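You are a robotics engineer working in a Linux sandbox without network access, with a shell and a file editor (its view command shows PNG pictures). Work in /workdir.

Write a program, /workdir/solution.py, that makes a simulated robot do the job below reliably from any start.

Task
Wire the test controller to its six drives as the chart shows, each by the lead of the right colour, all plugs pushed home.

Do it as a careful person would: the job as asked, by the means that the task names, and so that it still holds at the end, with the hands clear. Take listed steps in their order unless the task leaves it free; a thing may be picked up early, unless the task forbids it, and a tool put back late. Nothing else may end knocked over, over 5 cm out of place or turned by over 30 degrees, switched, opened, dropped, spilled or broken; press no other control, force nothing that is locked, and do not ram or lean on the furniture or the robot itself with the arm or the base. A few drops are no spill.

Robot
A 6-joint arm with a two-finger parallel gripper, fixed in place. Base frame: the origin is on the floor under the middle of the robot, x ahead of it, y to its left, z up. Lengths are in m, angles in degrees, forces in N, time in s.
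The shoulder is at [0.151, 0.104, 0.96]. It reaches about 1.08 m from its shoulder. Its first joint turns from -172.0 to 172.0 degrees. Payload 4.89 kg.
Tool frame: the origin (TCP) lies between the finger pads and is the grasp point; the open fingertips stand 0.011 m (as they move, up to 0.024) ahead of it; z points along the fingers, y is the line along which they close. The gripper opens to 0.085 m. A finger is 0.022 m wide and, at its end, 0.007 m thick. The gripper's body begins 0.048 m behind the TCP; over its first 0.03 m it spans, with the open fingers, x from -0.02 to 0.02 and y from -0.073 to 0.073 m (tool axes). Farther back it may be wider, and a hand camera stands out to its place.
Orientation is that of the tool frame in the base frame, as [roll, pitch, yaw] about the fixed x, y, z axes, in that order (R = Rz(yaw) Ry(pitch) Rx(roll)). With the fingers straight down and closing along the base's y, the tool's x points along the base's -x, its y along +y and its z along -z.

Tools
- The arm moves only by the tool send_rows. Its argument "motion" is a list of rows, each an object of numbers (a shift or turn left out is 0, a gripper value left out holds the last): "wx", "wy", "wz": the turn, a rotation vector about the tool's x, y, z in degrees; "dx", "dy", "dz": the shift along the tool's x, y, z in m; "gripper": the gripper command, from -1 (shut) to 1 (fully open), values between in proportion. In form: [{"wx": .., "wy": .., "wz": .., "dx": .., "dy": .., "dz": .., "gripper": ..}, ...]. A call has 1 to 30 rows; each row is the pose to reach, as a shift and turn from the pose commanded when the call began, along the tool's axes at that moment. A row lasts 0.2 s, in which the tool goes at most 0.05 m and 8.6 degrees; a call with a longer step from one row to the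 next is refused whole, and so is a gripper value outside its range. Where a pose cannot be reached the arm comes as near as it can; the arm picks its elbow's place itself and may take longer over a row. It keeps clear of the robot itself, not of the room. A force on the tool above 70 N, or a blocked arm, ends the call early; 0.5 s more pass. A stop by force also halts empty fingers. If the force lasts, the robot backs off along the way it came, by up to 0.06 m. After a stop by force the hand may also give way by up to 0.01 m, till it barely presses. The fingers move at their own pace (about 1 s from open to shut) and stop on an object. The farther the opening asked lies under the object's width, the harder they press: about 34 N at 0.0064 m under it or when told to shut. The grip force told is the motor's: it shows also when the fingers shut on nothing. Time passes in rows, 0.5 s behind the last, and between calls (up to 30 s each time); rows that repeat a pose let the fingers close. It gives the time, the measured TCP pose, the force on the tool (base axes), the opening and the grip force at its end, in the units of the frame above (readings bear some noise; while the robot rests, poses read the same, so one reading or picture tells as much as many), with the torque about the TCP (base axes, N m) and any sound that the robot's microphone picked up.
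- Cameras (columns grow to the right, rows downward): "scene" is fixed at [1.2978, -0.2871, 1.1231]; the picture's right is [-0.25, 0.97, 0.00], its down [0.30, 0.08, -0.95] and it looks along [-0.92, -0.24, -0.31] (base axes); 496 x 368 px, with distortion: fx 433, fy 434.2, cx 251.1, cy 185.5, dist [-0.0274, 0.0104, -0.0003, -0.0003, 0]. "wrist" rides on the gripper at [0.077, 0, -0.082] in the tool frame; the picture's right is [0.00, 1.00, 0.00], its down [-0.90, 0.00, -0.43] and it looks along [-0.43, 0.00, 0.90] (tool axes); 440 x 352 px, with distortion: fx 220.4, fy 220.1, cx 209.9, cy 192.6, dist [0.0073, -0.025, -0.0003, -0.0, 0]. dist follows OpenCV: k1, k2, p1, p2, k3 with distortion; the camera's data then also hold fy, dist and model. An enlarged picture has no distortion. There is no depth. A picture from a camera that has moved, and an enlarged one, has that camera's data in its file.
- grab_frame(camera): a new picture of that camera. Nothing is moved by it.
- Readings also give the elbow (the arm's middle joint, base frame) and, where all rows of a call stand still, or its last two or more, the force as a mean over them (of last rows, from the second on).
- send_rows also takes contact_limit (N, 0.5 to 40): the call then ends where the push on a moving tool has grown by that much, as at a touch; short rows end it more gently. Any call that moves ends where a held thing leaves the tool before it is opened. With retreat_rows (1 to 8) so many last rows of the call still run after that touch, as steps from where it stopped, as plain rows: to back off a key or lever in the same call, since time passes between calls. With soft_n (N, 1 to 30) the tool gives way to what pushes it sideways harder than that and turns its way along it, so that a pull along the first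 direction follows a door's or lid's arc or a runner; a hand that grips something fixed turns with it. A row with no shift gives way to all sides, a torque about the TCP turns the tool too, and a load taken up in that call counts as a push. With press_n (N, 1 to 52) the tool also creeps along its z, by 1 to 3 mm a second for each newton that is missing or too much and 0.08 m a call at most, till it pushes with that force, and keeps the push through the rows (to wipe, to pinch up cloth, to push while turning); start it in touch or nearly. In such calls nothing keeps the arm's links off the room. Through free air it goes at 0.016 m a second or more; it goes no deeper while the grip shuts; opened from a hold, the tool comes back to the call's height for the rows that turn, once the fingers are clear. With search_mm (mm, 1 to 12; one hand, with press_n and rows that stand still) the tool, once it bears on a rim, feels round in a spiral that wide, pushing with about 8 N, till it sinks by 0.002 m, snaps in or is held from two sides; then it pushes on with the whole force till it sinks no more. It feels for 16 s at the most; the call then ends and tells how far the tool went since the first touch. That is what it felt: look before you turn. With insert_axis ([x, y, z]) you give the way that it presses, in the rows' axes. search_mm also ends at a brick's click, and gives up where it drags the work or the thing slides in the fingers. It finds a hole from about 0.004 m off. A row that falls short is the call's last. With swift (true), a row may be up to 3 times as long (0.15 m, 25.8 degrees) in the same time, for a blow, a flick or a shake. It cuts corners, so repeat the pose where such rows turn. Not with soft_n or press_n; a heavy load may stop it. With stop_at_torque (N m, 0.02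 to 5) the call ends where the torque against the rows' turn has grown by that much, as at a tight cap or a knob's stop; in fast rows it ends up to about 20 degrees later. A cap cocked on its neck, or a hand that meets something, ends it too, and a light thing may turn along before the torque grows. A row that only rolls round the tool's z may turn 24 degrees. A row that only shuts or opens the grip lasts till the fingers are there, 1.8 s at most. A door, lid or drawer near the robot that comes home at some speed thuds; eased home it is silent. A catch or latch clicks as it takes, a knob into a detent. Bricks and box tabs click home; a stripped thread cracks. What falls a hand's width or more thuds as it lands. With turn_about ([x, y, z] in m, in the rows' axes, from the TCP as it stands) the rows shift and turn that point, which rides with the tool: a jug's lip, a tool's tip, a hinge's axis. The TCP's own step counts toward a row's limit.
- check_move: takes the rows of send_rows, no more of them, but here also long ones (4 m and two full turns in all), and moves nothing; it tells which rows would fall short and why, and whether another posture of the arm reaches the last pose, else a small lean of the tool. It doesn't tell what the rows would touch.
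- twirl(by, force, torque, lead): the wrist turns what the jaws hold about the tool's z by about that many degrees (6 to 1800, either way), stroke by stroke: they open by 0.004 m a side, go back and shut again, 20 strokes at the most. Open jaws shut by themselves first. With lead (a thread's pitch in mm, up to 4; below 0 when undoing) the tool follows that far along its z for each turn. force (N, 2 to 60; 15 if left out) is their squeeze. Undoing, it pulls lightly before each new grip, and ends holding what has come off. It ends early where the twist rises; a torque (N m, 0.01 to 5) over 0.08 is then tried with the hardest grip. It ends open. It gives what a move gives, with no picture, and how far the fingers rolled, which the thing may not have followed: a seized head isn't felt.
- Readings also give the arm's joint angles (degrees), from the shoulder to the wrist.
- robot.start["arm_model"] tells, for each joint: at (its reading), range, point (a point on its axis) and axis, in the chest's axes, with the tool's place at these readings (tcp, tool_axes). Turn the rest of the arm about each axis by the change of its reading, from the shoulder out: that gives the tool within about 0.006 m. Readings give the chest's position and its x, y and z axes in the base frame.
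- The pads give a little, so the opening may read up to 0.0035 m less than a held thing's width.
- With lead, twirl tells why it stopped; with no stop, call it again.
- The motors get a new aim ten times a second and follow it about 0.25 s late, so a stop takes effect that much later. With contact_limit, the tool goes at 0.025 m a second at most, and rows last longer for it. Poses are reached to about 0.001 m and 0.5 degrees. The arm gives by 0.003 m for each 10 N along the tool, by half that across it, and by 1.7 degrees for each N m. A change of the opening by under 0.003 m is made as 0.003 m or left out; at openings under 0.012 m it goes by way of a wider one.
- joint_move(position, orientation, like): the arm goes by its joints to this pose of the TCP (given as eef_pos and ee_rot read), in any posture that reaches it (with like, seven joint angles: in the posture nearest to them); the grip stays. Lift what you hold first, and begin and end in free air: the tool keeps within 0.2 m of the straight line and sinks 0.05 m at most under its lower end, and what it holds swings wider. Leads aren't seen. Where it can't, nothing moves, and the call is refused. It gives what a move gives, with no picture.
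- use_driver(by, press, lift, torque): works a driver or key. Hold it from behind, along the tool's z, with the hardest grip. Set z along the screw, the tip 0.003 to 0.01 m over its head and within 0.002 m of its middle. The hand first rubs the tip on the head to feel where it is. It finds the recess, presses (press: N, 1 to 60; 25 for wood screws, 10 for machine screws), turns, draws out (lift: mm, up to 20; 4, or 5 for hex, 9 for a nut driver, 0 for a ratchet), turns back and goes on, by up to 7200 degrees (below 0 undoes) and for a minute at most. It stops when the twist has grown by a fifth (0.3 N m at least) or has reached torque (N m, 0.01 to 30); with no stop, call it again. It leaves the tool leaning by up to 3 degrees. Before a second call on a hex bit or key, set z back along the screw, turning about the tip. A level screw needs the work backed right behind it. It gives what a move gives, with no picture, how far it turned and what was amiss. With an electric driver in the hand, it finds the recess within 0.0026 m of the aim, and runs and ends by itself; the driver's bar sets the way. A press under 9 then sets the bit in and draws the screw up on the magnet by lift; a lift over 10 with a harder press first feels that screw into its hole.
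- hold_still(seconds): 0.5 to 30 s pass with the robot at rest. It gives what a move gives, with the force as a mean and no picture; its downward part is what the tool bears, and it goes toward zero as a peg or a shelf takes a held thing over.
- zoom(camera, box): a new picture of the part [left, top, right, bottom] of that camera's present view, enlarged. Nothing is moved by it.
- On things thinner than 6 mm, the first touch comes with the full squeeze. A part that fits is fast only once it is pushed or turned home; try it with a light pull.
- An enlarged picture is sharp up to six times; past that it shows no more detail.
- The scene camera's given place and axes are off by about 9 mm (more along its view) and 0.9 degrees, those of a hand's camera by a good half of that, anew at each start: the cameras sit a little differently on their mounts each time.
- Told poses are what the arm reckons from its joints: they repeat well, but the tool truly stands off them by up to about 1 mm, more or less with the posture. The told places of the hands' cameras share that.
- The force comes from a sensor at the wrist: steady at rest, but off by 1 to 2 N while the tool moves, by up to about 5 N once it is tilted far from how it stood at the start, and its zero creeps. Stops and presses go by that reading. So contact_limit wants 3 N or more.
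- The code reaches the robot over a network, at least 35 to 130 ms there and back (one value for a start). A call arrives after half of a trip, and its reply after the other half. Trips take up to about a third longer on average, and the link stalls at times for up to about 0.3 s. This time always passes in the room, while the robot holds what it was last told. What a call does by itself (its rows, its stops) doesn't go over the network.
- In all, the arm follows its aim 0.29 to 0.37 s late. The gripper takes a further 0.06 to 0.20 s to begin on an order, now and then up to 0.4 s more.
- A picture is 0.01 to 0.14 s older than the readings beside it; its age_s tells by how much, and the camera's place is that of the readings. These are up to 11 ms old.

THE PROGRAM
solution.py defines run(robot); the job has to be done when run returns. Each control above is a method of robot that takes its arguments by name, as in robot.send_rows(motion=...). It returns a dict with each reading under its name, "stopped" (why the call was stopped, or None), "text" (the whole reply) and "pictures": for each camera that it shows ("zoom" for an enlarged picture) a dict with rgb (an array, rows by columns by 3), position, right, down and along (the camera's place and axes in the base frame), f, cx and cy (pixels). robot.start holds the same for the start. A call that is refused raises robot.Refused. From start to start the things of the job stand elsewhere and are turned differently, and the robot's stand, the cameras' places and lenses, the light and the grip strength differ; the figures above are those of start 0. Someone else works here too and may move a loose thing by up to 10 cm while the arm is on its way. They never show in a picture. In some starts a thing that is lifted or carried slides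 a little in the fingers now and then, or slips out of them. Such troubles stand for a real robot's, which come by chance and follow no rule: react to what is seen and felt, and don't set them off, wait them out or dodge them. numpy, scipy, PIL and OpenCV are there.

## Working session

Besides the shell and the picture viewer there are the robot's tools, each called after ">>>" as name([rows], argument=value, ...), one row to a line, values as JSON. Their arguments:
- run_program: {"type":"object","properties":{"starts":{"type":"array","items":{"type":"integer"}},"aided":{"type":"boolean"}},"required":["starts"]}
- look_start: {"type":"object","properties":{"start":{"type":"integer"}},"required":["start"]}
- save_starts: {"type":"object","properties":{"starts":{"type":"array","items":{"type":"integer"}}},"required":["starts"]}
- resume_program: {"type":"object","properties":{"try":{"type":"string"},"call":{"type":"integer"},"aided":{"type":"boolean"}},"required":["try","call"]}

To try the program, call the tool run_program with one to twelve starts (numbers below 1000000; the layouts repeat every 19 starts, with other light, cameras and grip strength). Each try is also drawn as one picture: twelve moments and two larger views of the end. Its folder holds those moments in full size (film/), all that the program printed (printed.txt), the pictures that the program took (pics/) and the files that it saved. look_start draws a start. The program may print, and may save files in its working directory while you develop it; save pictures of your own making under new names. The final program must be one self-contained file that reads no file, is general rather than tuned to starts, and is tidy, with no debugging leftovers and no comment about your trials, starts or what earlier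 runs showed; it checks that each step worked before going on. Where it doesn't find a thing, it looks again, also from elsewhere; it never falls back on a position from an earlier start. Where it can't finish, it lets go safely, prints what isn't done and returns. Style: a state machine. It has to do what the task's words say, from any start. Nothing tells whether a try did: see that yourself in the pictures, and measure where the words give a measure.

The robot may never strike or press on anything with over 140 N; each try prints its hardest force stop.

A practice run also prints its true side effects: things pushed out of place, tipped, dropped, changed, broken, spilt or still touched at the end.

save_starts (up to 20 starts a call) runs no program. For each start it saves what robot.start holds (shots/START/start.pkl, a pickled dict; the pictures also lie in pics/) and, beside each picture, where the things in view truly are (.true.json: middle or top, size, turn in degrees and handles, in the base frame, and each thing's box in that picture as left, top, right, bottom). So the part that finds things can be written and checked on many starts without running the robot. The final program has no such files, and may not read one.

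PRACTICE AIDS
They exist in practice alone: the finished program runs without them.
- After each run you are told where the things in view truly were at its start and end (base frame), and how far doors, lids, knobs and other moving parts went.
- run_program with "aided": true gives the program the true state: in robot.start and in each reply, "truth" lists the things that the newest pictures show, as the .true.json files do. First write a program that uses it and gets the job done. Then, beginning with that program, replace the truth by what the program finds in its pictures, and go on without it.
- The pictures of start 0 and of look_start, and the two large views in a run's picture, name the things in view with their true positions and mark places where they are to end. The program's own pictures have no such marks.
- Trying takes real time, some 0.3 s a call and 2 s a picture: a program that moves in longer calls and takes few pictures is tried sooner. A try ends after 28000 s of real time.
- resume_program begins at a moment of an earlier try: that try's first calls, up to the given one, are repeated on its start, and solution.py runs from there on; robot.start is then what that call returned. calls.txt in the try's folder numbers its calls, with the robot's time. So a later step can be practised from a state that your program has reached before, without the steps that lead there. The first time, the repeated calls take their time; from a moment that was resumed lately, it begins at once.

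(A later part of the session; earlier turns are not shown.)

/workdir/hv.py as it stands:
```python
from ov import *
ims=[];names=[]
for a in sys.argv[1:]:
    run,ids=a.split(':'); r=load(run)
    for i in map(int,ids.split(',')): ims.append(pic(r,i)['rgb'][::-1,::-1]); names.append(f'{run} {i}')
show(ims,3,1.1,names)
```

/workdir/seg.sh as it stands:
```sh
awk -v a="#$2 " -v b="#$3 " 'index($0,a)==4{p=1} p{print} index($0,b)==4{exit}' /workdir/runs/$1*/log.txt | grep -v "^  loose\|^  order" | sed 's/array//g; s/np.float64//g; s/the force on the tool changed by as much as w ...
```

```bash
cd /workdir && head -40 runs/020_start501/log.txt | cut -c1-170; bash seg.sh 026_start1029 196 250 170
```

```text
state find_controller
   #1 t=3.1 send n=12  p=[0.4992, 0.2393, 1.2195] r=[-180.0, 0.0, -151.3] F=[-0.2, 0.3, 0.4] gap=0.0851  
   #2 grab_frame
   #3 t=5.4 send n=7  p=[0.5585, 0.0333, 1.2208] r=[179.8, 0.0, -176.3] F=[-0.2, 0.5, 0.6] gap=0.0851  
   #4 grab_frame
   #5 t=8.8 send n=13  p=[0.3568, 0.4036, 1.2189] r=[180.0, -0.2, -126.5] F=[0.2, -0.2, 0.5] gap=0.0851  
   #6 grab_frame
   #7 t=11.4 send n=9  p=[0.4501, 0.3555, 0.9216] r=[-179.7, 15.2, -170.5] F=[0.9, -0.2, 0.8] gap=0.0851  
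   #8 grab_frame
   #9 t=16.5 send n=21  p=[0.5082, -0.2223, 1.2182] r=[179.5, -0.1, 153.7] F=[0.1, 0.7, 0.5] gap=0.0851  
   #10 grab_frame
   #11 t=22.3 send n=25  p=[0.115, 0.4975, 1.2181] r=[179.8, -0.1, -96.3] F=[-0.3, -0.3, 0.0] gap=0.0851  
   #12 grab_frame
   #13 t=29.2 send n=30  p=[0.4289, -0.3163, 1.2241] r=[-179.9, 0.2, 139.3] F=[0.4, 0.4, 0.5] gap=0.0851  
   #14 t=31.1 send n=6  p=[0.3008, -0.4387, 1.2199] r=[179.9, 0.3, 118.9] F=[0.0, 0.1, 0.2] gap=0.0851  
   #15 grab_frame
   #16 t=34.2 send n=11  p=[0.5048, -0.3026, 0.921] r=[179.6, 15.0, -179.2] F=[0.7, 0.0, 0.6] gap=0.0851  
   #17 grab_frame
   #18 t=41.0 send n=30  p=[0.1768, 0.4753, 1.2186] r=[-179.9, -0.4, -103.7] F=[0.0, -0.2, 0.2] gap=0.0851  
   #19 t=43.9 send n=11  p=[-0.1799, 0.438, 1.2216] r=[180.0, 0.0, -61.4] F=[-0.3, 0.6, -0.2] gap=0.0851  
   #20 grab_frame
   #21 t=48.0 send n=16  p=[-0.6806, 0.5137, 0.9213] r=[-179.5, 14.9, 0.6] F=[-0.9, -0.4, 1.3] gap=0.0851  
   #22 grab_frame
find_controller: the controller isn't found
state recover
state find_controller
   #23 t=54.8 send n=30  p=[0.3474, 0.3936, 1.2203] r=[179.9, -0.3, -126.4] F=[-0.1, 0.0, 0.3] gap=0.0851  
   #24 t=56.4 send n=4  p=[0.4392, 0.3261, 1.2207] r=[-179.8, 0.2, -139.3] F=[0.1, -0.3, 0.4] gap=0.0851  
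   #25 grab_frame
   #26 t=58.6 send n=7  p=[0.5418, 0.1357, 1.2202] r=[179.9, 0.2, -164.3] F=[-0.7, -0.1, 0.6] gap=0.0851  
   #27 grab_frame
   #28 t=62.0 send n=13  p=[0.2657, 0.456, 1.2193] r=[179.9, -0.2, -114.3] F=[0.2, 0.2, -0.1] gap=0.0851  
   #29 grab_frame
   #30 t=65.1 send n=11  p=[0.4347, 0.5081, 0.9217] r=[-179.8, 15.2, -178.9] F=[1.3, 0.2, 1.0] gap=0.0851  
   #31 grab_frame
state calibrate
   #32 t=67.3 send n=7  p=[0.4472, 0.4812, 0.8698] r=[-179.8, 35.1, -145.1] F=[2.5, 0.7, 1.1] gap=0.0851  
   #33 grab_frame
   #34 t=70.8 send n=13  p=[0.4457, 0.5811, 0.868] r=[179.9, 35.0, 144.7] F=[0.7, 0.1, 1.6] gap=0.0851  
   #35 grab_frame
   #196 t=412.8 send n=1  p=[0.4077, -0.5995, 0.7927] r=[-180.0, 0.1, 89.9] F=[-0.5, -0.38, -0.24] gap=0.0264  
   #197 t=416.3 send n=7 {'contact_limit': 6} p=[0.4081, -0.5967, 0.8622] r=[-180.0, 0.2, 89.9] F=[-0.4, -0.3, -0.1] gap=0.0264  
state survey
   #198 t=419.0 send n=10  p=[0.4284, -0.4957, 1.1698] r=[-179.9, -6.9, 90.3] F=[-0.6, -1.1, -0.3] gap=0.0264  
   #199 zoom
   #200 zoom
state choose
  curl -1.0
  chose orange [-0.295  0.278  0.008] -> B [-0.2101  0.1899  0.008 ]
state inspect
   #201 t=425.5 send n=21  p=[0.1881, -0.287, 0.8886] r=[179.8, 0.7, -124.0] F=[-0.3, -0.7, 0.0] gap=0.0264  
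   #202 t=426.8 send n=3  p=[0.1624, -0.2694, 0.8616] r=[179.8, 0.1, -110.1] F=[-1.0, -0.7, -0.1] gap=0.0264  
   #203 zoom
  plug [-0.2945  0.2888  0.0135] [ 0.4066  0.8646 -0.2952] 0.42 0.68
  grasp {'cost': (0.02), 'opening': (0.027), 'entry': (0.0), 'hold': (0.0), 'back_out': (0.0)} [-0.1256 -0.2672 -0.9554]
state take_plug
   #204 t=429.0 send n=5  p=[0.143, -0.3127, 0.8172] r=[-179.7, -17.4, -115.2] F=[-1.0, -0.1, 0.2] gap=0.0259  
   #205 zoom
  plug [-0.2943  0.2886  0.0177] [ 0.4152  0.8559 -0.3084] 0.34 0.3
   #206 t=430.7 send n=3  p=[0.1407, -0.3221, 0.7928] r=[179.9, -17.1, -115.1] F=[-0.3, 0.1, 0.2] gap=0.0259  
   #207 t=433.2 send n=9 {'contact_limit': 4} p=[0.1379, -0.327, 0.7724] r=[179.9, -17.1, -115.1] F=[-1.0, -0.4, -0.3] gap=0.0264  
   #208 t=434.5 send n=1  p=[0.1379, -0.327, 0.7724] r=[179.9, -17.1, -115.1] F=[-1.03, -0.41, -0.16] gap=0.0  
take_plug: the fingers don't hold the plug alone
state recover
state let_go
   #209 t=435.8 send n=1  p=[0.1379, -0.327, 0.7724] r=[179.9, -17.1, -115.1] F=[-1.03, -0.43, -0.14] gap=0.0259  
   #210 t=439.3 send n=7 {'contact_limit': 6} p=[0.1472, -0.3081, 0.8389] r=[179.9, -17.1, -115.1] F=[-1.1, -0.5, -0.9] gap=0.0259  
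state survey
   #211 t=444.4 send n=22  p=[0.4161, -0.4884, 1.1561] r=[179.7, -5.9, 96.6] F=[-0.9, -0.5, -0.2] gap=0.0259  
   #212 t=445.5 send n=2  p=[0.4287, -0.497, 1.1698] r=[179.8, -7.0, 90.0] F=[-1.5, -0.9, -0.1] gap=0.0259  
   #213 zoom
   #214 zoom
state choose
  curl -0.62
  chose red [0.168 0.153 0.008] -> dr.A [0.0799 0.19   0.008 ]
state inspect
   #215 t=451.3 send n=17  p=[0.672, -0.4403, 0.8618] r=[179.7, -0.1, -159.9] F=[-0.7, -0.9, 0.6] gap=0.0259  
   #216 zoom
  plug [0.1694 0.156  0.008 ] [0.8452 0.5344 0.0088] 0.26 0.64
  grasp {'cost': (0.022), 'opening': (0.027), 'entry': (0.0), 'hold': (0.0), 'back_out': (0.0)} [ 0.  0. -1.]
state take_plug
   #217 t=453.3 send n=4  p=[0.599, -0.463, 0.8158] r=[-179.8, -0.2, -147.7] F=[-0.9, -0.7, 0.0] gap=0.0259  
   #218 zoom
  plug [0.1694 0.1562 0.0049] [0.8443 0.5344 0.0383] 0.33 0.39
   #219 t=455.1 send n=4  p=[0.6003, -0.4636, 0.7853] r=[-179.9, 0.3, -147.7] F=[0.1, -1.3, -0.2] gap=0.0259  
   #220 t=457.6 send n=9 {'contact_limit': 4} p=[0.5992, -0.4643, 0.7651] r=[180.0, -0.2, -147.7] F=[-0.2, -0.5, 0.5] gap=0.0259  
   #221 t=459.3 send n=1  p=[0.5992, -0.4643, 0.7651] r=[180.0, -0.2, -147.7] F=[-0.2, -0.5, 0.25] gap=0.0035  
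take_plug: the fingers don't hold the plug alone
state recover
state let_go
   #222 t=460.6 send n=1  p=[0.5992, -0.4643, 0.7651] r=[180.0, -0.2, -147.7] F=[-0.25, -0.51, 0.23] gap=0.0256  
   #223 t=464.1 send n=8 {'contact_limit': 6} p=[0.5994, -0.4645, 0.8344] r=[180.0, -0.2, -147.7] F=[-0.9, -0.5, -0.3] gap=0.0256  
state survey
   #224 t=468.6 send n=19  p=[0.4293, -0.4962, 1.1701] r=[179.8, -6.9, 90.1] F=[-0.4, -0.3, 0.3] gap=0.0256  
   #225 zoom
   #226 zoom
state choose
  curl 1.0
  chose red [0.179 0.161 0.008] -> A [0.2799 0.2102 0.008 ]
state inspect
   #227 t=474.9 send n=19  p=[0.6765, -0.4198, 0.8617] r=[179.9, 0.0, -150.1] F=[-0.7, -0.3, 0.5] gap=0.0256  
   #228 zoom
  plug [0.1745 0.1615 0.0135] [ 0.8844  0.3654 -0.2902] 0.34 0.67
  grasp {'cost': (0.514), 'opening': (0.027), 'entry': (0.008), 'hold': (0.0), 'back_out': (0.0)} [-0.2683 -0.1108 -0.957 ]
state take_plug
   #229 t=477.1 send n=5  p=[0.6288, -0.4474, 0.8157] r=[179.9, -16.8, -157.5] F=[-0.7, -0.6, -0.6] gap=0.0256  
   #230 zoom
  plug [0.1747 0.1615 0.0135] [ 0.8938  0.3662 -0.2589] 0.35 0.3
   #231 t=478.6 send n=3  p=[0.6221, -0.4519, 0.7866] r=[179.9, -16.8, -157.5] F=[-1.6, -0.1, -0.6] gap=0.0256  
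   #232 t=480.1 send n=4 {'contact_limit': 5} p=[0.6176, -0.4533, 0.772] r=[-180.0, -16.8, -157.5] F=[-0.9, -0.4, -0.3] gap=0.0256  
   #233 t=481.4 send n=3 {'contact_limit': 6} p=[0.6106, -0.4562, 0.7724] r=[-180.0, -17.1, -157.9] F=[-1.3, -0.7, -0.1] gap=0.0256  
   #234 t=482.5 send n=2 {'contact_limit': 4} p=[0.6087, -0.4575, 0.769] r=[180.0, -17.1, -157.4] F=[-1.8, -0.7, 0.0] gap=0.0256  
   #235 t=484.2 send n=1  p=[0.6087, -0.4575, 0.769] r=[180.0, -17.1, -157.3] F=[-1.56, -0.72, 0.1] gap=0.004  
take_plug: the fingers don't hold the plug alone
state recover
state let_go
   #236 t=485.5 send n=1  p=[0.6087, -0.4575, 0.769] r=[180.0, -17.1, -157.3] F=[-1.58, -0.71, 0.08] gap=0.0259  
   #237 t=489.0 send n=8 {'contact_limit': 6} p=[0.6271, -0.4493, 0.8356] r=[180.0, -17.1, -157.3] F=[-1.2, -0.8, -0.5] gap=0.0259  
state survey
   #238 t=493.3 send n=18  p=[0.4276, -0.4961, 1.1693] r=[179.5, -6.9, 89.9] F=[-0.4, -0.6, 0.0] gap=0.0259  
   #239 zoom
   #240 zoom
state choose
  curl 1.0
  chose red [0.179 0.16  0.008] -> A [0.2799 0.2102 0.008 ]
state inspect
   #241 t=499.4 send n=19  p=[0.6767, -0.4198, 0.8614] r=[179.9, -0.3, -149.9] F=[-1.1, 0.2, 0.1] gap=0.0259  
   #242 zoom
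  plug [0.1807 0.1616 0.0087] [0.7818 0.6234 0.0094] 0.3 0.65
  grasp {'cost': (0.888), 'opening': (0.027), 'entry': (0.024), 'hold': (0.0), 'back_out': (0.0)} [ 0.  0. -1.]
state take_plug
   #243 t=501.5 send n=4  p=[0.6178, -0.4512, 0.8157] r=[179.9, 0.3, -141.5] F=[-0.8, 0.2, -0.1] gap=0.0259  
   #244 zoom
  plug [0.1815 0.1615 0.0169] [0.7735 0.632  0.0481] 0.37 0.43
   #245 t=503.0 send n=3  p=[0.6311, -0.4441, 0.7943] r=[-179.7, 0.2, -141.5] F=[-1.3, 0.4, -0.2] gap=0.0259  
   #246 t=504.5 send n=4 {'contact_limit': 5} p=[0.6306, -0.4435, 0.7785] r=[179.8, -0.3, -141.5] F=[-1.2, -0.4, 0.3] gap=0.0259  
   #247 t=506.4 send n=6 {'contact_limit': 6} p=[0.6115, -0.4587, 0.7773] r=[-179.7, 0.2, -141.5] F=[-0.8, -0.2, -0.1] gap=0.0259  
   #248 t=507.5 send n=2 {'contact_limit': 4} p=[0.6119, -0.4584, 0.7726] r=[179.8, -0.3, -141.0] F=[-1.0, -0.2, 0.2] gap=0.0259  
   #249 t=508.8 send n=1  p=[0.6119, -0.4584, 0.7726] r=[179.8, -0.3, -141.0] F=[-0.97, -0.14, 0.28] gap=0.0035  
take_plug: the fingers don't hold the plug alone
state recover
state let_go
   #250 t=510.1 send n=1  p=[0.6119, -0.4584, 0.7725] r=[179.8, -0.3, -141.0] F=[-1.01, -0.16, 0.26] gap=0.0256  
```

```bash
cd /workdir && python3 hv.py 026_start1029:199,200,203,205,216,228
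```

```text
(no output)
```

View /workdir/tmp/v.png

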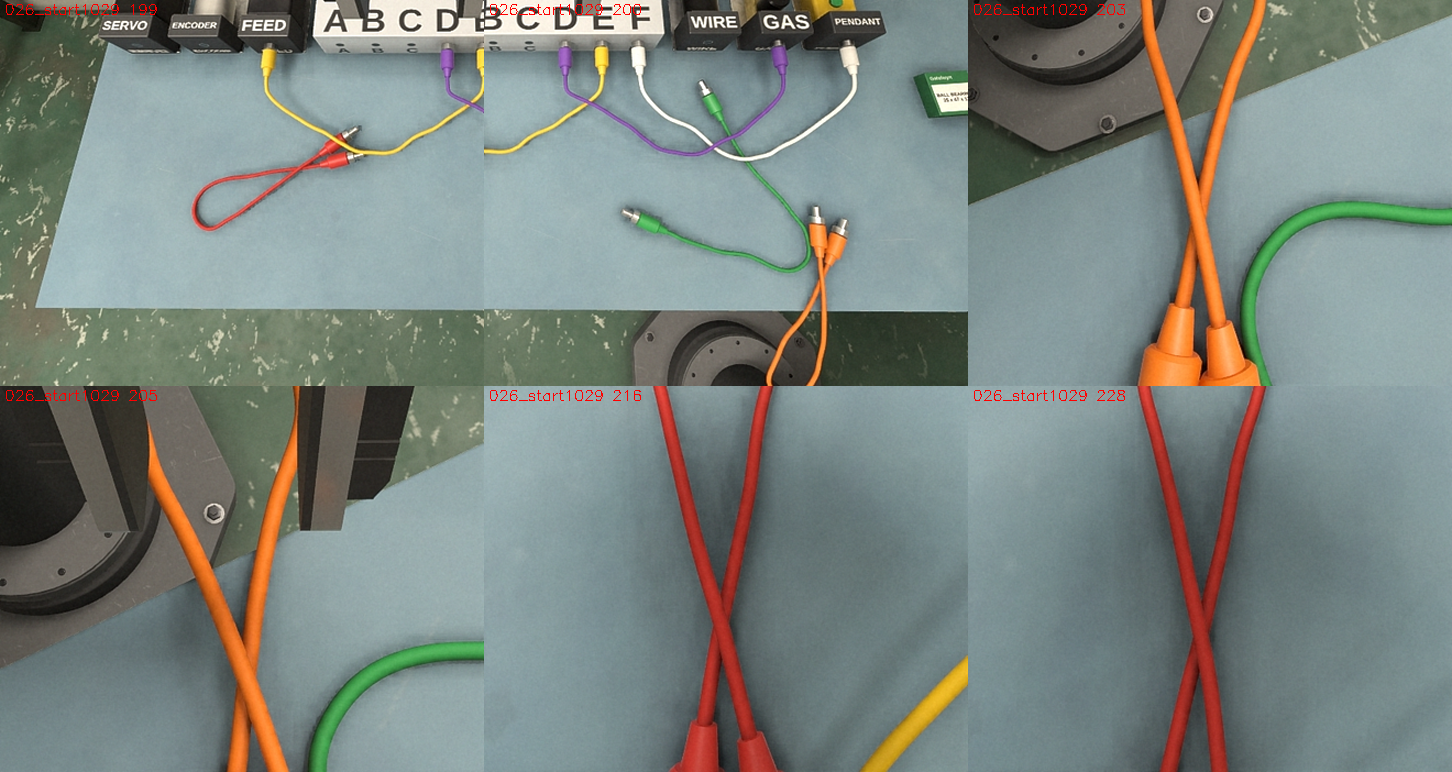

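```bash
cd /workdir && cat src/d_bench.py
```

```text
# ------------------------------------------------------------------------ the bench's top

TRACE_STEP = 0.006


@dataclass
class Socket:
    name: str
    place: np.ndarray
    colour: str = ""            # of the lead that belongs in it
    filled: bool = False
    stands_out: float = 0.0     # how far its plug was last seen to stand out
    seen_home: bool = False
    redone: int = 0

    def seated_plug(self, row):
        return Plug(self.colour, self.place - PLUG_SHOULDER * row.inward, row.inward)


def near_plug(points, plug, margin, eye=None):
    """Which of the points lie over a plug, as seen from `eye` or from straight above."""
    ends = np.array([plug.along(PLUG_REAR), plug.along(PLUG_TIP)])
    if eye is not None:
        ends = eye + (ends - eye) * ((points[..., 2].mean() - eye[2]) / (ends[:, 2:] - eye[2]))
    length = np.linalg.norm((ends[1] - ends[0])[:2])
    direction = (ends[1] - ends[0])[:2] / length
    offsets = (points - ends[0])[..., :2]
    along = PLUG_REAR + (offsets @ direction) * (PLUG_TIP - PLUG_REAR) / length
    aside = np.abs(offsets @ [-direction[1], direction[0]])
    radius = np.maximum(plug_radius(along - margin), plug_radius(along + margin))
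    return (along > PLUG_REAR - margin) & (along < PLUG_TIP + margin) & (aside < radius + margin)


class BenchMap:
    """Colour maps of a piece of the bench, laid out on a level grid at the height of a lying plug."""

    def __init__(self, views, grid, step, row, seated, bench):
        self.views, self.grid, self.step, self.row = views, grid, step, row
        self.maps = {kind: np.zeros(grid.shape[:2], np.float32) for kind in (*COLOURS, "bare")}
        self.view_maps = []
        best = np.zeros(grid.shape[:2])
        in_front = row.local(grid)[..., 1] > 0.004
        for view in views:
            maps = colour_maps(view.rgb, bench)
            self.view_maps.append(maps)
            pixels = view.project(grid)
            margin = np.minimum(pixels, np.array(view.rgb.shape[1::-1]) - 1 - pixels).min(axis=-1)
            use = in_front & (margin > best)
            best = np.where(use, margin, best)
            shown = np.ones(grid.shape[:2], bool)
            for plug in seated:
                shown &= ~near_plug(grid, plug, 0.003, view.place)
            for kind, image in self.maps.items():
                image[use] = (view.sample(grid, maps[kind])[0] * shown)[use]

    def plugs(self, colour, least=0.6):
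        """What looks like a plug of a colour, the likeliest first; beyond the row's ends it is less likely."""
        plugs = spot_plugs(colour, self.maps[colour], self.grid, self.step, least)
        for plug in plugs:
            plug.score -= 0.3 * (abs(self.row.local(plug.centre)[0]) > 0.45)
        return sorted((plug for plug in plugs if plug.score > least), key=lambda plug: -plug.score)

    def at(self, points, image):
        """Values of an image on the grid at points of the bench."""
        across, down = self.grid[0, 1] - self.grid[0, 0], self.grid[1, 0] - self.grid[0, 0]
        offsets = np.asarray(points) - self.grid[0, 0]
        cells = np.array([offsets @ down, offsets @ across]) / self.step ** 2
        return ndimage.map_coordinates(np.float32(image), cells, order=1)

    def edge_distance(self):
        """How far each cell lies inside the rim of the bench's top."""
        bare = cv2.morphologyEx(np.uint8(self.maps["bare"] > 0.5), cv2.MORPH_OPEN, disc(round(0.008 / self.step)))
        labels, _ = ndimage.label(cv2.dilate(bare, disc(round(0.012 / self.step))))
        top = np.zeros_like(bare)
        if bare.any():
            main = np.uint8(labels == np.bincount(labels[bare > 0]).argmax()) * bare
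            cv2.fillConvexPoly(top, cv2.convexHull(cv2.findNonZero(main)), 1)
        return ndimage.distance_transform_edt(np.pad(top, 1))[1:-1, 1:-1] * self.step

    def lead_mask(self, colour, loose):
        """The cells that show a lead, without the metal of other plugs, which may look white."""
        mask = (self.maps[colour] > 0.5) & (np.abs(self.row.local(self.grid)[..., 0]) < 0.45)
        for plug in loose:
            if colour == "white" != plug.colour:
                mask &= ~near_plug(self.grid, plug, 0.003)
        labels, _ = ndimage.label(mask)
        return mask & (np.bincount(labels.ravel())[labels] * self.step ** 2 > 80e-6)

    def room(self, colour, loose):
        """How far each cell lies from anything but the lead of that colour."""
        own = cv2.dilate(np.uint8(self.lead_mask(colour, loose)), disc(round(0.007 / self.step))) > 0
        for plug in loose:
            if plug.colour == colour:
                own |= near_plug(self.grid, plug, 0.01)
        taken = cv2.morphologyEx(np.uint8((self.maps["bare"] < 0.5) & ~own), cv2.MORPH_OPEN, disc(2))
        return ndimage.distance_transform_edt(taken == 0) * self.step

    def crossings(self, loose):
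        """The pairs of colours (lower, upper) of which the one lead passes under the other."""
        masks = {colour: self.lead_mask(colour, loose) for colour in COLOURS}
        gaps = {colour: (cv2.morphologyEx(np.uint8(mask), cv2.MORPH_CLOSE, disc(round(0.012 / self.step))) > 0) & ~mask
                for colour, mask in masks.items()}
        hidden = {(lower, upper): np.sum(gaps[lower] & masks[upper]) * self.step ** 2
                  for lower, upper in permutations(COLOURS, 2)}
        return {(lower, upper) for (lower, upper), area in hidden.items() if area > 8e-6 + 2 * hidden[upper, lower]}

    def shows(self, plug):
        """How much of a plug's barrel shows its colour, in the view that shows it best."""
        return max(colour_share(view, maps, plug) for view, maps in zip(self.views, self.view_maps))

    def trace_cord(self, colour, start, heading, length):
        """Points along a cord from `start` on, one TRACE_STEP apart; it is followed under what crosses it."""
        image = cv2.GaussianBlur(self.maps[colour], (0, 0), 0.001 / self.step)
        points = [start]
        while len(points) * TRACE_STEP < length:
            for count, spread in ((1, 65), (2, 60), (3, 45), (4, 35), (5, 30)):
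                bends = np.arange(-spread, spread + 1, 5)
                steps = TRACE_STEP * np.array([level(heading + bend) for bend in bends])
                found = self.at(points[-1] + count * steps, image)
                scores = found + 0.5 * self.at(points[-1] + (count + 0.7) * steps, image) - np.abs(bends) / 300
                if found[scores.argmax()] > 0.35:
                    break
            else:
                break
            points += list(points[-1] + np.arange(1, count + 1)[:, None] * steps[scores.argmax()])
            heading += bends[scores.argmax()]
        return np.array(points)

    def curl(self, plug):
        """To which side of a plug its cord curls round: from -1 (to its right) to 1 (to its left)."""
        start = self.slide_along_sight(plug.along(PLUG_REAR), PLUG_RADIUS)
        steps = np.diff(self.trace_cord(plug.colour, start, heading_of(-plug.axis), 0.27), axis=0)
        headings = [heading_of(step) for step in (-plug.axis, *steps)]
        return float(np.clip(-np.sum(wrap(np.diff(headings))) / 120, -1, 1))

    def dangles(self, plug, loose, edges):
        """Whether a plug's cord goes over the bench's rim, and its other plug is nowhere on the bench."""
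        cord = self.trace_cord(plug.colour, plug.along(PLUG_REAR), heading_of(-plug.axis), 0.3)
        rest = self.lead_mask(plug.colour, loose) & (edges > 0.005) & ~near_plug(self.grid, plug, 0.004)
        thickest = cv2.blur(np.float32(rest), (round(0.011 / self.step) | 1,) * 2).max()
        return self.at(cord, edges).min() < 0.003 and thickest < 0.75

    def passes_under(self, plug, colours, others):
        """Whether a lead of one of these colours lies across a plug or across the cord behind it."""
        cord = self.trace_cord(plug.colour, plug.along(PLUG_REAR), heading_of(-plug.axis), 0.15)
        line = np.vstack([plug.along(BARREL_FRONT - 0.003), cord])
        points = np.vstack([line[:1], *(np.linspace(a, b, round(np.linalg.norm(b - a) / 0.001), endpoint=False)
                                        for a, b in zip(line, line[1:]))])
        hidden = self.at(points, self.maps[plug.colour]) < 0.4
        return any(np.sum(hidden & (self.at(points, self.lead_mask(colour, others)) > 0.6)) >= 3 for colour in colours)

    def slide_along_sight(self, point, height):
        """The place at another height over the bench that is seen in line with `point`."""
        view = min(self.views, key=lambda view: np.linalg.norm(view.project(point) - view.centre))
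        return view.on_plane(view.project(point), self.row.point(0, 0, height), UP)


@dataclass
class Grasp:
    cost: float
    axes: np.ndarray
    opening: float
    entry: float            # where along the plug the fingers come down
    hold: float             # where along the plug they shut
    back_out: float         # how far to draw the plug back from under a cord before lifting it


def hand_points(opening):
    """Points on the hand's outside, in the tool's axes."""
    half = opening / 2
    slices = [(FINGER_TIP, 0.011, half + 0.007), (0.012, 0.011, half + 0.013), (0.0, 0.011, half + 0.014),
              (-0.015, 0.012, half + 0.017), (-0.03, 0.014, half + 0.03), (-0.048, 0.02, 0.062),
              (-0.078, 0.022, 0.068), (-0.09, 0.04, 0.04), (-0.14, 0.04, 0.04)]
    points = [(x * depth, y * width, z) for z, depth, width in slices for x in (-1, 0, 1) for y in (-1, -0.6, 0.6, 1)]
    camera = [(0.077 + x, y, -0.082 + z) for x in (-0.02, 0.03) for y in (-0.025, 0.025) for z in (-0.02, 0.012)]
    return np.array(points + camera)


def hand_clearance(place, axes, opening, row, seated):
    """The least distance of the hand from the row of boxes and, seen from above, from seated plugs."""
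    points = row.local(place + hand_points(opening) @ axes.T)
    left, out, up = points.T
    clearance = np.maximum.reduce([out, up - BOX_HEIGHT - 0.004, np.abs(left) - 0.415]).min()
    for plug in seated:
        aside = np.abs(left - row.local(plug.centre)[0]) - PLUG_RADIUS
        behind = out - (PLUG_SHOULDER - PLUG_REAR)
        clearance = min(clearance, np.maximum.reduce([aside, behind, up - PORT_HEIGHT - PLUG_RADIUS]).min())
    return clearance


def grasp_place(point, axes, opening, row, floor=0.0015, deepest=0.0075):
    """The TCP's place with the fingertips round `point`, as deep as the bench allows."""
    corners = np.array([(x * FINGER_HALF_WIDTH, y * (opening / 2 + FINGER_THICKNESS), 0)
                        for x in (-1, 1) for y in (-1, 1)]) @ axes.T
    room = (point[2] + corners[:, 2].min() - row.origin[2] - floor) / -axes[2, 2]
    return point + (min(room, deepest) - FINGER_TIP) * axes[:, 2]


def grasp_axes(arm, plug, row, seated):
    """Ways to hold the hand over a plug within reach and clear of the boxes, with their cost."""
    heading = heading_of(plug.axis)
    slope = float(np.clip(np.degrees(np.arcsin(plug.axis[2])), -25, 25))
    slope = slope if abs(slope) > 8 else 0.0
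    rolls = range(-24, 25, 6) if row.local(plug.centre)[2] > 0.02 else range(-12, 13, 6)
    leans = [(abs(pitch) * (1 if pitch > 0 else 3) + 2.5 * abs(roll) + 2 * abs(spin), spin, pitch, roll)
             for spin in (0, -9, 9) for pitch in (0, 6, 12, 18, 24, 30, -6, -12) for roll in rolls]
    for cost, spin, pitch, roll in sorted(leans):
        axes = hand_axes(heading + spin, slope + pitch, roll)
        place = grasp_place(plug.centre, axes, 0.024, row)
        if hand_clearance(place, axes, 0.024, row, seated) > 0.002 and arm.reaches(place, axes) \
                and arm.reaches(place - 0.06 * axes[:, 2], axes):
            return axes, cost / 60
    return None, np.inf


def plan_grasp(arm, plug, bench_map, others, row, seated, failed_entries=()):
    """The least troublesome way to take a plug, or None.

    What lies over the plug or against it is swept aside: the open fingers come down farther off and slide along.
    """
    axes, lean_cost = grasp_axes(arm, plug, row, seated)
    if axes is None:
        return None
    step = 0.001
    ahead = level(heading_of(plug.axis))
    grid = patch(plug.centre, ahead, np.cross(UP, ahead), 0.07, 0.03, step)
    along, aside = np.meshgrid(np.arange(-70, 71) * step, np.abs(np.arange(-30, 31)) * step)
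    radius = plug_radius(along)
    own = (aside < radius + 0.0025) & (along < PLUG_TIP + 0.003) | near_plug(grid, plug, 0.003)
    low, high = np.zeros(own.shape, bool), np.zeros(own.shape, bool)
    for colour in COLOURS:
        cord = bench_map.at(grid, bench_map.maps[colour]) > 0.5
        if colour == plug.colour:
            low |= cord & ~own
            continue
        on_top = cord & (aside < radius - 0.001) & (along > PLUG_REAR)
        if colour == "white":
            cord = cv2.morphologyEx(np.uint8(cord), cv2.MORPH_OPEN, disc(1)) > 0
            on_top &= cord & (along < BARREL_FRONT - 0.002)
            cord &= ~own | on_top
        hanging = [np.linalg.norm((grid - other.along(PLUG_REAR))[..., :2], axis=-1) < 0.075
                   for other in seated if other.colour == colour]
        low |= cord
        high |= cord & (on_top.sum() > 12 or np.any(hanging, axis=0))
    solid = np.any([near_plug(grid, other, 0.0005) for other in others] + [np.zeros(own.shape, bool)], axis=0)
    covering = high & (aside < 0.012)
    grasps = []
    for opening in (0.027, 0.022):
        between = aside < opening / 2
        fingers = ~between & (aside < opening / 2 + 0.011)
        for hold in (0.0, -0.004, -0.008):
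            for entry in hold + np.arange(-48, 57, 4) * step:
                landing = np.abs(along - entry) < 0.0125
                swept = (along > min(entry, hold) - 0.0125) & (along < max(entry, hold) + 0.0125)
                in_front = along[covering & (along > entry) & (along < PLUG_TIP + 0.004)]
                cost = (lean_cost + 0.2 * (opening < 0.025) + 50 * abs(hold) + 22 * abs(entry - hold)
                        + min(np.sum(high & between & landing) / 12, 4) + np.sum(high & fingers & landing) / 200
                        + np.sum(low & (between | fingers) & swept) / 400
                        + min(np.sum(solid & (between | fingers) & landing) / 10, 5)
                        + min(np.sum(solid & (between | fingers) & swept) / 150, 1)
                        + sum(2 * (abs(entry - failed) < 0.015) for failed in failed_entries))
                back_out = PLUG_TIP + 0.008 - max(in_front.min(), hold + 0.011) if len(in_front) else 0.0
                grasps.append(Grasp(cost, axes, opening, entry, hold, back_out))
    for grasp in sorted(grasps, key=lambda grasp: grasp.cost):
        place = grasp_place(plug.along(grasp.entry), axes, grasp.opening, row)
        if hand_clearance(place, axes, grasp.opening, row, seated) > 0.002 and arm.reaches(place, axes):
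            return grasp
    return None
```

```bash
cd /workdir && cat src/c_plug.py
```

```text
# ----------------------------------------------------------------------------------- colours

# Hue range and least saturation of each lead, once the bench's own colour is divided out.
HUES = {"red": (-14, 10.5, 0.46), "orange": (10.5, 29, 0.48), "yellow": (29, 62, 0.46),
        "green": (85, 178, 0.27), "purple": (255, 330, 0.3)}
COLOURS = (*HUES, "white")


def ramp(values, middle, width):
    return np.clip((values - middle) / width + 0.5, 0, 1).astype(np.float32)


def bench_colour(rgb, otherwise):
    pixels = rgb[::3, ::3].reshape(-1, 3).astype(np.float32)
    red, green, blue = pixels.T
    bluish = (blue > 1.08 * red) & (blue > 0.97 * green) & (green > 1.03 * red) & (blue > 70) & (blue < 1.6 * red)
    return np.median(pixels[bluish], axis=0) if bluish.mean() > 0.02 else otherwise


def colour_maps(rgb, bench):
    """For each lead's colour and for the bare bench, how much each pixel looks like it (0 to 1).

    In an overexposed picture, orange looks yellowish where its red is clipped, and white is hardly brighter
    than the bench.
    """
    bench = np.float32(bench_colour(rgb, bench))
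    relative = cv2.GaussianBlur(rgb.astype(np.float32), (0, 0), 0.5) / bench
    hue, saturation, value = cv2.split(cv2.cvtColor(relative, cv2.COLOR_RGB2HSV))
    hue = (hue + 25) % 360 - 25
    clipped = (ndimage.maximum_filter(rgb[..., 0], 3) >= 248) & (hue > 25)
    hue = np.where(clipped, np.maximum(hue - np.interp(bench[0], [140, 205], [1, 11]), 25), hue)
    maps = {name: ramp(saturation, least, 0.18) * ramp(value, 0.3, 0.2) * ((hue > low) & (hue <= high))
            for name, (low, high, least) in HUES.items()}
    neutral = ramp(relative[..., 0] / np.maximum(relative[..., 2], 0.01), 1.1, 0.08) * ramp(-saturation, -0.4, 0.08)
    maps["white"] = neutral * ramp(relative[..., 1], min(1.05, 0.85 * 255 / bench[1]), 0.35) * (hue < 70)
    _, saturation, value = cv2.split(cv2.cvtColor(cv2.GaussianBlur(relative, (0, 0), 1.2), cv2.COLOR_RGB2HSV))
    maps["bare"] = np.float32((saturation < 0.13) & (value > 0.55))
    return maps


# ------------------------------------------------------------------------------------- plugs

# A plug's corners from the cord to the tip: distance along its axis from the barrel's middle, radius.
PLUG_PROFILE = 0.001 * np.array([(-22, 2), (-22, 3.4), (-12, 5.1), (-12, 6.6), (-10.6, 8), (10.6, 8), (12, 7),
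                                 (12.6, 8), (19.2, 8), (20, 7.2), (20, 4.5), (31, 4.5), (32, 3.5), (32, 0)])
PLUG_REAR, BARREL_REAR, BARREL_FRONT, PLUG_SHOULDER, PLUG_TIP = -0.022, -0.012, 0.012, 0.020, 0.032
PLUG_RINGS = PLUG_PROFILE[[4, 7]]
PLUG_RADIUS = 0.008
CORD_RADIUS = 0.002
CORD_LENGTH = 0.35


@dataclass
class Plug:
    colour: str
    centre: np.ndarray      # the middle of the barrel
    axis: np.ndarray        # toward the tip
    score: float = 0.0

    def along(self, distance):
        return self.centre + distance * self.axis


def plug_radius(along):
    return np.interp(along, PLUG_PROFILE[:, 0] + 1e-7 * np.arange(len(PLUG_PROFILE)), PLUG_PROFILE[:, 1],
                     left=CORD_RADIUS, right=0.0)


def plug_outline(centre, axis, eye):
    """Points of a plug's outline as seen from `eye`, and their outward normals."""
    eye_along = (eye - centre) @ axis
    toward = eye - centre - eye_along * axis
    distance = np.linalg.norm(toward)
    toward = toward / distance
    side = np.cross(axis, toward)
    edges = np.diff(PLUG_PROFILE, axis=0)
    tilts = np.arctan2(-edges[:, 1], edges[:, 0])
    samples = []
    for (start, radius), (length, growth), tilt in zip(PLUG_PROFILE, edges, tilts):
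        if length > 0.004:
            share = np.linspace(0.08, 0.92, round(length / 0.0015))
            along, radii = start + share * length, radius + share * growth
            cosine = np.clip((radii - np.tan(tilt) * (eye_along - along)) / distance, -1, 1)
            samples.append(np.column_stack([along, radii, np.arccos(cosine), np.full(len(share), tilt)]))
    for (along, radius), before, after in zip(PLUG_PROFILE[1:], tilts, tilts[1:]):
        count = round(np.pi * radius / 0.001)
        angles = (np.arange(count) + 0.5) * np.pi / count
        tilt = np.arctan((radius - distance * np.cos(angles)) / (eye_along - along + 1e-9))
        corner = np.column_stack([np.full(count, along), np.full(count, radius), angles, tilt])
        samples.append(corner[(tilt >= before) & (tilt <= after)])
    samples = np.vstack(samples)
    along, radius, angle, tilt = np.vstack([samples, samples * [1, 1, -1, 1]]).T[..., None]
    outward = np.cos(angle) * toward + np.sin(angle) * side
    points = centre + along * axis + radius * outward
    normals = np.cos(tilt) * outward + np.sin(tilt) * axis
    sight = points[:, None] - centre + unit(eye - points)[:, None] * np.arange(0.001, 0.02, 0.001)[:, None]
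    depth = sight @ axis
    hidden = np.linalg.norm(sight - depth[..., None] * axis, axis=-1) < plug_radius(depth) - 0.00015
    visible = ~hidden.any(axis=1)
    return points[visible], normals[visible]


def held_outline(centre, axis, eye):
    """The outline of a plug between the pads: they hide its flanks, but its rings show from so near."""
    points, normals = plug_outline(centre, axis, eye)
    side = unit(np.cross(axis, eye - centre))
    angles = np.radians(np.arange(-50, 51, 7))[:, None]
    arc = np.cos(angles) * np.cross(side, axis) + np.sin(angles) * side
    for along, radius in PLUG_RINGS:
        ring = centre + along * axis + radius * arc
        points = np.vstack([points, ring])
        normals = np.vstack([normals, unit(np.cross(np.cross(axis, arc), eye - ring))])
    shown = np.abs((points - centre) @ side) < 0.0068
    return points[shown], normals[shown]


def find_edges(view, points, normals, reach):
    """How far along its normal each outline point finds an edge in the picture, and how clear it is."""
    pixel = np.linalg.norm(points.mean(axis=0) - view.place) / view.focal[0]
    step = pixel / 2
    offsets = np.arange(-round(reach / step) - 3, round(reach / step) + 4) * step
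    tangents = np.cross(normals, unit(points - view.place))
    lines = points[:, None] + offsets[:, None] * normals[:, None]
    image = np.sqrt(view.rgb.astype(np.float32) + 20)
    colours = np.mean([view.sample(lines + shift * pixel * tangents[:, None], image)[0] for shift in (-1, 0, 1)], 0)
    slope = np.linalg.norm(ndimage.gaussian_filter1d(colours, 1.6, axis=1, order=1), axis=-1)
    weighted = slope * np.exp(-0.5 * (offsets / (0.8 * reach)) ** 2)
    weighted[:, 1:-1] *= (slope[:, 1:-1] >= slope[:, :-2]) & (slope[:, 1:-1] >= slope[:, 2:])
    best = weighted[:, 2:-2].argmax(axis=1) + 2
    before, peak, after = (slope[np.arange(len(points)), best + k] for k in (-1, 0, 1))
    found = offsets[best] + step * np.clip(0.5 * (before - after) / np.minimum(before - 2 * peak + after, -1e-9), -1, 1)
    clear = np.clip(weighted[np.arange(len(points)), best] / 0.3, 0, 1)
    return found, clear * view.inside(view.project(points), 3)


def fit_plug(views, plug, frame, spread, reaches=(0.003, 0.002, 0.0012, 0.0008, 0.0006), outline=plug_outline):
    """Refine a plug on the edges in `views`; its score becomes the share of its outline that fits.

    `spread` tells how far the pose may be off: three shifts and three turns along the columns of `frame`.
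    """
    change = np.zeros(6)
    centre, axis = plug.centre, plug.axis
    for reach in reaches:
        slopes, misses, clears = [], [], []
        for view in views:
            points, normals = outline(centre, axis, view.place)
            found, clear = find_edges(view, points, normals, reach)
            slopes.append(np.hstack([normals @ frame, np.cross(points - centre, normals) @ frame]))
            misses.append(found)
            clears.append(clear)
        slopes, misses, clears = np.vstack(slopes), np.concatenate(misses), np.concatenate(clears)
        step, left, tolerance = np.zeros(6), misses, max(0.4 * reach, 0.0002)
        for _ in range(6):
            weights = clears / (1 + (left / tolerance) ** 2) ** 2 / (3 * tolerance) ** 2
            normal = slopes.T @ (slopes * weights[:, None]) + np.diag(1 / spread ** 2)
            step = np.linalg.solve(normal, slopes.T @ (weights * misses) - change / spread ** 2)
            left = misses - slopes @ step
        change += step
        centre, axis = centre + frame @ step[:3], turn(frame @ step[3:]) @ axis
    return Plug(plug.colour, centre, axis, float(np.mean((np.abs(left) < 0.0004) * (clears > 0.3))))


def propped_up(view, plug, slope):
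    """A plug that is seen at the same place, but rests on one end while its cord holds up the other."""
    axis = np.cos(slope) * level(heading_of(plug.axis)) + np.sin(slope) * UP
    rise = np.max(PLUG_PROFILE @ [-np.sin(slope), np.cos(slope)]) - PLUG_RADIUS
    return Plug(plug.colour, view.on_plane(view.project(plug.centre), plug.centre + rise * UP, UP), axis)


def first_good_fit(views, starts, frame, spread):
    """The first of the starts that leads to a good fit, or else the best; a later one has to be clearly better."""
    best = None
    for start in starts:
        found = fit_plug(views, start, frame, spread)
        if best is None or found.score > best.score + 0.08 * (abs(found.axis[2] - best.axis[2]) > 0.15):
            best = found
        if best.score > 0.75:
            break
    return best


def fit_lying_plug(view, plug):
    """Refine a plug that was spotted; if it fits badly, it is also sought a little turned, shifted or propped up."""
    starts = (propped_up(view, Plug(plug.colour, plug.along(shift), turn(angle * UP) @ plug.axis), slope)
              for slope, shift, angle in product((0, -0.3, 0.3, -0.6), (0, -0.003, 0.003), (0, -0.14, 0.14)))
    spread = np.array([0.004, 0.004, 0.003, 0.01, 0.1, 0.15])
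    return first_good_fit([view], starts, hand_axes(heading_of(plug.axis)), spread)


def refit_plug(first_view, view, plug, hand):
    """Refine a plug with a second view, which tells how high it lies and how it slopes."""
    sight = unit(first_view.place - plug.centre)
    starts = (Plug(plug.colour, plug.centre + rise * sight, turn(pitch * hand[:, 1]) @ plug.axis)
              for pitch, rise in product((0, 0.25, -0.25), (0, 0.004, 0.008, -0.004)))
    return first_good_fit([first_view, view], starts, hand, np.array([0.003, 0.003, 0.004, 0.01, 0.15, 0.1]))


def right_way_round(view, bench, plug):
    """A white plug's two ends look much alike: the rear is the brighter one and has the cord."""
    white, brightness = colour_maps(view.rgb, bench)["white"], grey(view.rgb) + 1
    middle, side = plug.along((BARREL_REAR + PLUG_SHOULDER) / 2), unit(np.cross(UP, plug.axis))

    def like_rear(way):
        fan = np.array([turn(angle * UP) @ way for angle in np.radians(np.arange(-30, 31, 5))])
        cords = middle + 0.027 * way + fan[:, None] * np.arange(0.004, 0.018, 0.001)[:, None]
        bands = [patch(middle + along * way, way, side, 0.003, half_width, 0.0005)
                 for along, half_width in ((0.012, 0.006), (0.021, 0.003))]
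        return (view.sample(cords, white)[0].mean(axis=1).max()
                + sum(np.log(view.sample(band, brightness)[0].mean()) for band in bands))

    if like_rear(-plug.axis) > like_rear(plug.axis):
        return plug
    return fit_lying_plug(view, Plug(plug.colour, 2 * middle - plug.centre, -plug.axis))


def fit_held_plug(view, expected, hand):
    """The plug between the fingers. If it isn't as expected, it may have slid, or its cord may have swung it."""
    spread = np.array([0.004, 0.0015, 0.004, 0.01, 0.2, 0.015])

    def fit(along=0.0, aside=0.0, down=0.0, pitch=0.0):
        centre = expected.along(along) + hand @ [0, aside, down]
        start = Plug(expected.colour, centre, turn(pitch * hand[:, 1]) @ expected.axis)
        return fit_plug([view], start, hand, spread, outline=held_outline)

    def merit(plug):
        return plug.score - 10 * np.linalg.norm(plug.centre - expected.centre)

    best = fit()
    asides = [(0, aside, 0, 0) for aside in (-0.0015, 0.0015, -0.003, 0.003)]
    swings = [(0, 0, 0, pitch) for pitch in (-0.3, -0.5, -0.7, -0.9)]
    slides = product((0, -0.005, 0.005, -0.01, 0.01), [0], (0, -0.005, 0.005), (0, -0.25, 0.25))
    for shift in (*asides, *swings, *slides):
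        if best.score > 0.8:
            break
        found = fit(*shift)
        if found.score > 0.72 and merit(found) > merit(best) + 0.03 and (found.axis - expected.axis) @ hand[:, 2] < 0.4:
            best = found
    return best


def colour_share(view, maps, plug):
    """How much of a plug's barrel shows its colour."""
    points = patch(plug.centre, plug.axis, unit(np.cross(UP, plug.axis)), 0.008, 0.004, 0.001)
    return float(np.mean(np.prod(view.sample(points, maps[plug.colour]), axis=0)))


def seated_outline(centre, axis, eye):
    """The outline of a plug whose pin is in a socket."""
    points, normals = plug_outline(centre, axis, eye)
    shown = (points - centre) @ axis < PLUG_SHOULDER - 0.001
    return points[shown], normals[shown]


def fit_seated_plug(view, bench, home):
    """The plug that sits in a socket, at `home` or standing out from it; None if there is none of its colour."""
    frame, spread = hand_axes(heading_of(home.axis)), np.array([0.004, 0.002, 0.0005, 0.01, 0.02, 0.03])
    fits = [fit_plug([view], Plug(home.colour, home.along(-out), home.axis), frame, spread, outline=seated_outline)
            for out in (0.0, -0.0025, 0.0025, 0.005, 0.0075, 0.01)]
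    best = max(fits, key=lambda fit: fit.score)
    print("  seated", home.colour, round(1000 * (home.centre - best.centre) @ home.axis, 1), round(best.score, 2), round(colour_share(view, colour_maps(view.rgb, bench), best), 2))  # DEV
    return best if best.score > 0.4 and colour_share(view, colour_maps(view.rgb, bench), best) > 0.3 else None


def plug_pattern(colour, heading, step):
    """Weights that sum a colour map to about 1 over a plug that lies along `heading`, and less elsewhere."""
    reach = round(0.04 / step)
    rows, columns = np.mgrid[-reach:reach + 1, -reach:reach + 1] * step
    along = columns * np.cos(heading) + rows * np.sin(heading)
    aside = np.abs(rows * np.cos(heading) - columns * np.sin(heading))

    def part(rear, front, inner, outer):
        mask = ramp(along, rear, step) * ramp(-along, -front, step) * ramp(-aside, -outer, step)
        mask = mask * ramp(aside, inner, step) if inner else mask
        return mask / mask.sum()

    pattern = (0.7 * part(-0.011, 0.011, 0, 0.007) + 0.2 * part(-0.021, -0.013, 0, 0.0035)
               + 0.1 * part(-0.028, -0.023, 0, 0.0018)
               - 0.5 * part(-0.012, 0.016, 0.0105, 0.0135) - 0.25 * part(-0.026, -0.016, 0.0065, 0.0105))
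    if colour == "white":
        return pattern - 0.15 * part(0.034, 0.039, 0, 0.004)
    return pattern - 0.4 * part(0.015, 0.03, 0, 0.005)


def spot_plugs(colour, image, grid, step, least=0.45):
    """Plugs lying flat in a colour map that is laid out on the level `grid`, the clearest first."""
    thick = cv2.blur(image, (round(0.011 / step) | 1,) * 2)
    seeds = np.argwhere((thick > 0.55) & (thick == ndimage.maximum_filter(thick, round(0.012 / step) | 1)))
    across, down = unit(grid[0, 1] - grid[0, 0]), unit(grid[1, 0] - grid[0, 0])
    headings = np.radians(np.arange(0, 360, 10))
    patterns = [plug_pattern(colour, heading, step) for heading in headings]
    slack = round(0.012 / step)
    pad = len(patterns[0]) // 2 + slack
    padded = np.pad(image, pad)
    plugs, tried = [], []
    for seed in seeds:
        if any(np.linalg.norm(seed - other) * step < 0.008 for other in tried) or len(tried) > 40:
            continue
        tried.append(seed)
        window = padded[seed[0]:seed[0] + 2 * pad + 1, seed[1]:seed[1] + 2 * pad + 1]
        scores = np.array([cv2.matchTemplate(window, pattern, cv2.TM_CCORR) for pattern in patterns])
        k, i, j = np.unravel_index(scores.argmax(), scores.shape)
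        centre = grid[tuple(seed)] + step * ((j - slack) * across + (i - slack) * down)
        axis = np.cos(headings[k]) * across + np.sin(headings[k]) * down
        plugs.append(Plug(colour, centre, axis, float(scores.max())))
    kept = []
    for plug in sorted(plugs, key=lambda plug: -plug.score):
        if plug.score > least and all(np.linalg.norm(plug.centre - other.centre) > 0.0145 for other in kept):
            kept.append(plug)
    return kept
```

```bash
cd /workdir && cat src/z_dev.py build.sh final.sh; python3 hv.py 020_start501:2,4,6,8,29,31
```

```text
# dev harness
import pickle, time, traceback, builtins
_log = open('log.txt', 'w') if __name__ != 'offline' else None
def print(*a):
    if _log: builtins.print(*a, file=_log, flush=True)
    else: builtins.print(*a)
np.set_printoptions(precision=4, suppress=True, linewidth=200)
class _Rec:
    def __init__(s, robot):
        s._r = robot; s.start = robot.start; s.Refused = robot.Refused; s._n = 0
        s._f = open('rec.pkl', 'wb'); pickle.dump(dict(robot.start), s._f)
    def __getattr__(s, name):
        fn = getattr(s._r, name)
        def call(**kw):
            s._n += 1
            try:
                r = fn(**kw)
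            except s.Refused as e:
                print('   #%d %s REFUSED %s' % (s._n, name, e)); pickle.dump((name, kw, str(e)), s._f); raise
            pickle.dump((name, kw, dict(r)), s._f); s._f.flush()
            if 'eef_pos' in r:
                extra = [l for l in r['text'].split('\n') if l.startswith(('heard', 'the tool went'))]
                print('   #%d t=%.1f %s n=%d %s p=%s r=%s F=%s gap=%s %s %s' % (s._n, r['t'], name[:4], len(kw.get('motion', [])), {k: v for k, v in kw.items() if k not in ('motion', 'insert_axis')} or '', r['eef_pos'], r['ee_rot'], r.get('mean force', r['ft_force']), r['finger_gap'], (r['stopped'] or '')[:70], extra or ''))
            else:
                print('   #%d %s' % (s._n, name))
            return r
        return call
_run = run
def run(robot):
    t0 = time.time()
    try:
        _run(_Rec(robot))
    except Exception:
        print(traceback.format_exc()); builtins.print(traceback.format_exc()[-600:])
    _log.close()
    builtins.print('real', int(time.time() - t0), 's;', open('log.txt').read().strip().split('\n')[-1][:300])
cd /workdir; cat src/[a-s]_*.py src/z_dev.py > solution.py; python3 -m py_compile solution.py && wc -l solution.py
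cd /workdir; cat src/[a-s]_*.py | grep -v '# DEV$' > solution.py; python3 -m py_compile solution.py && wc -l solution.py; awk 'length>120{print FILENAME": "FNR": "length}' solution.py
```

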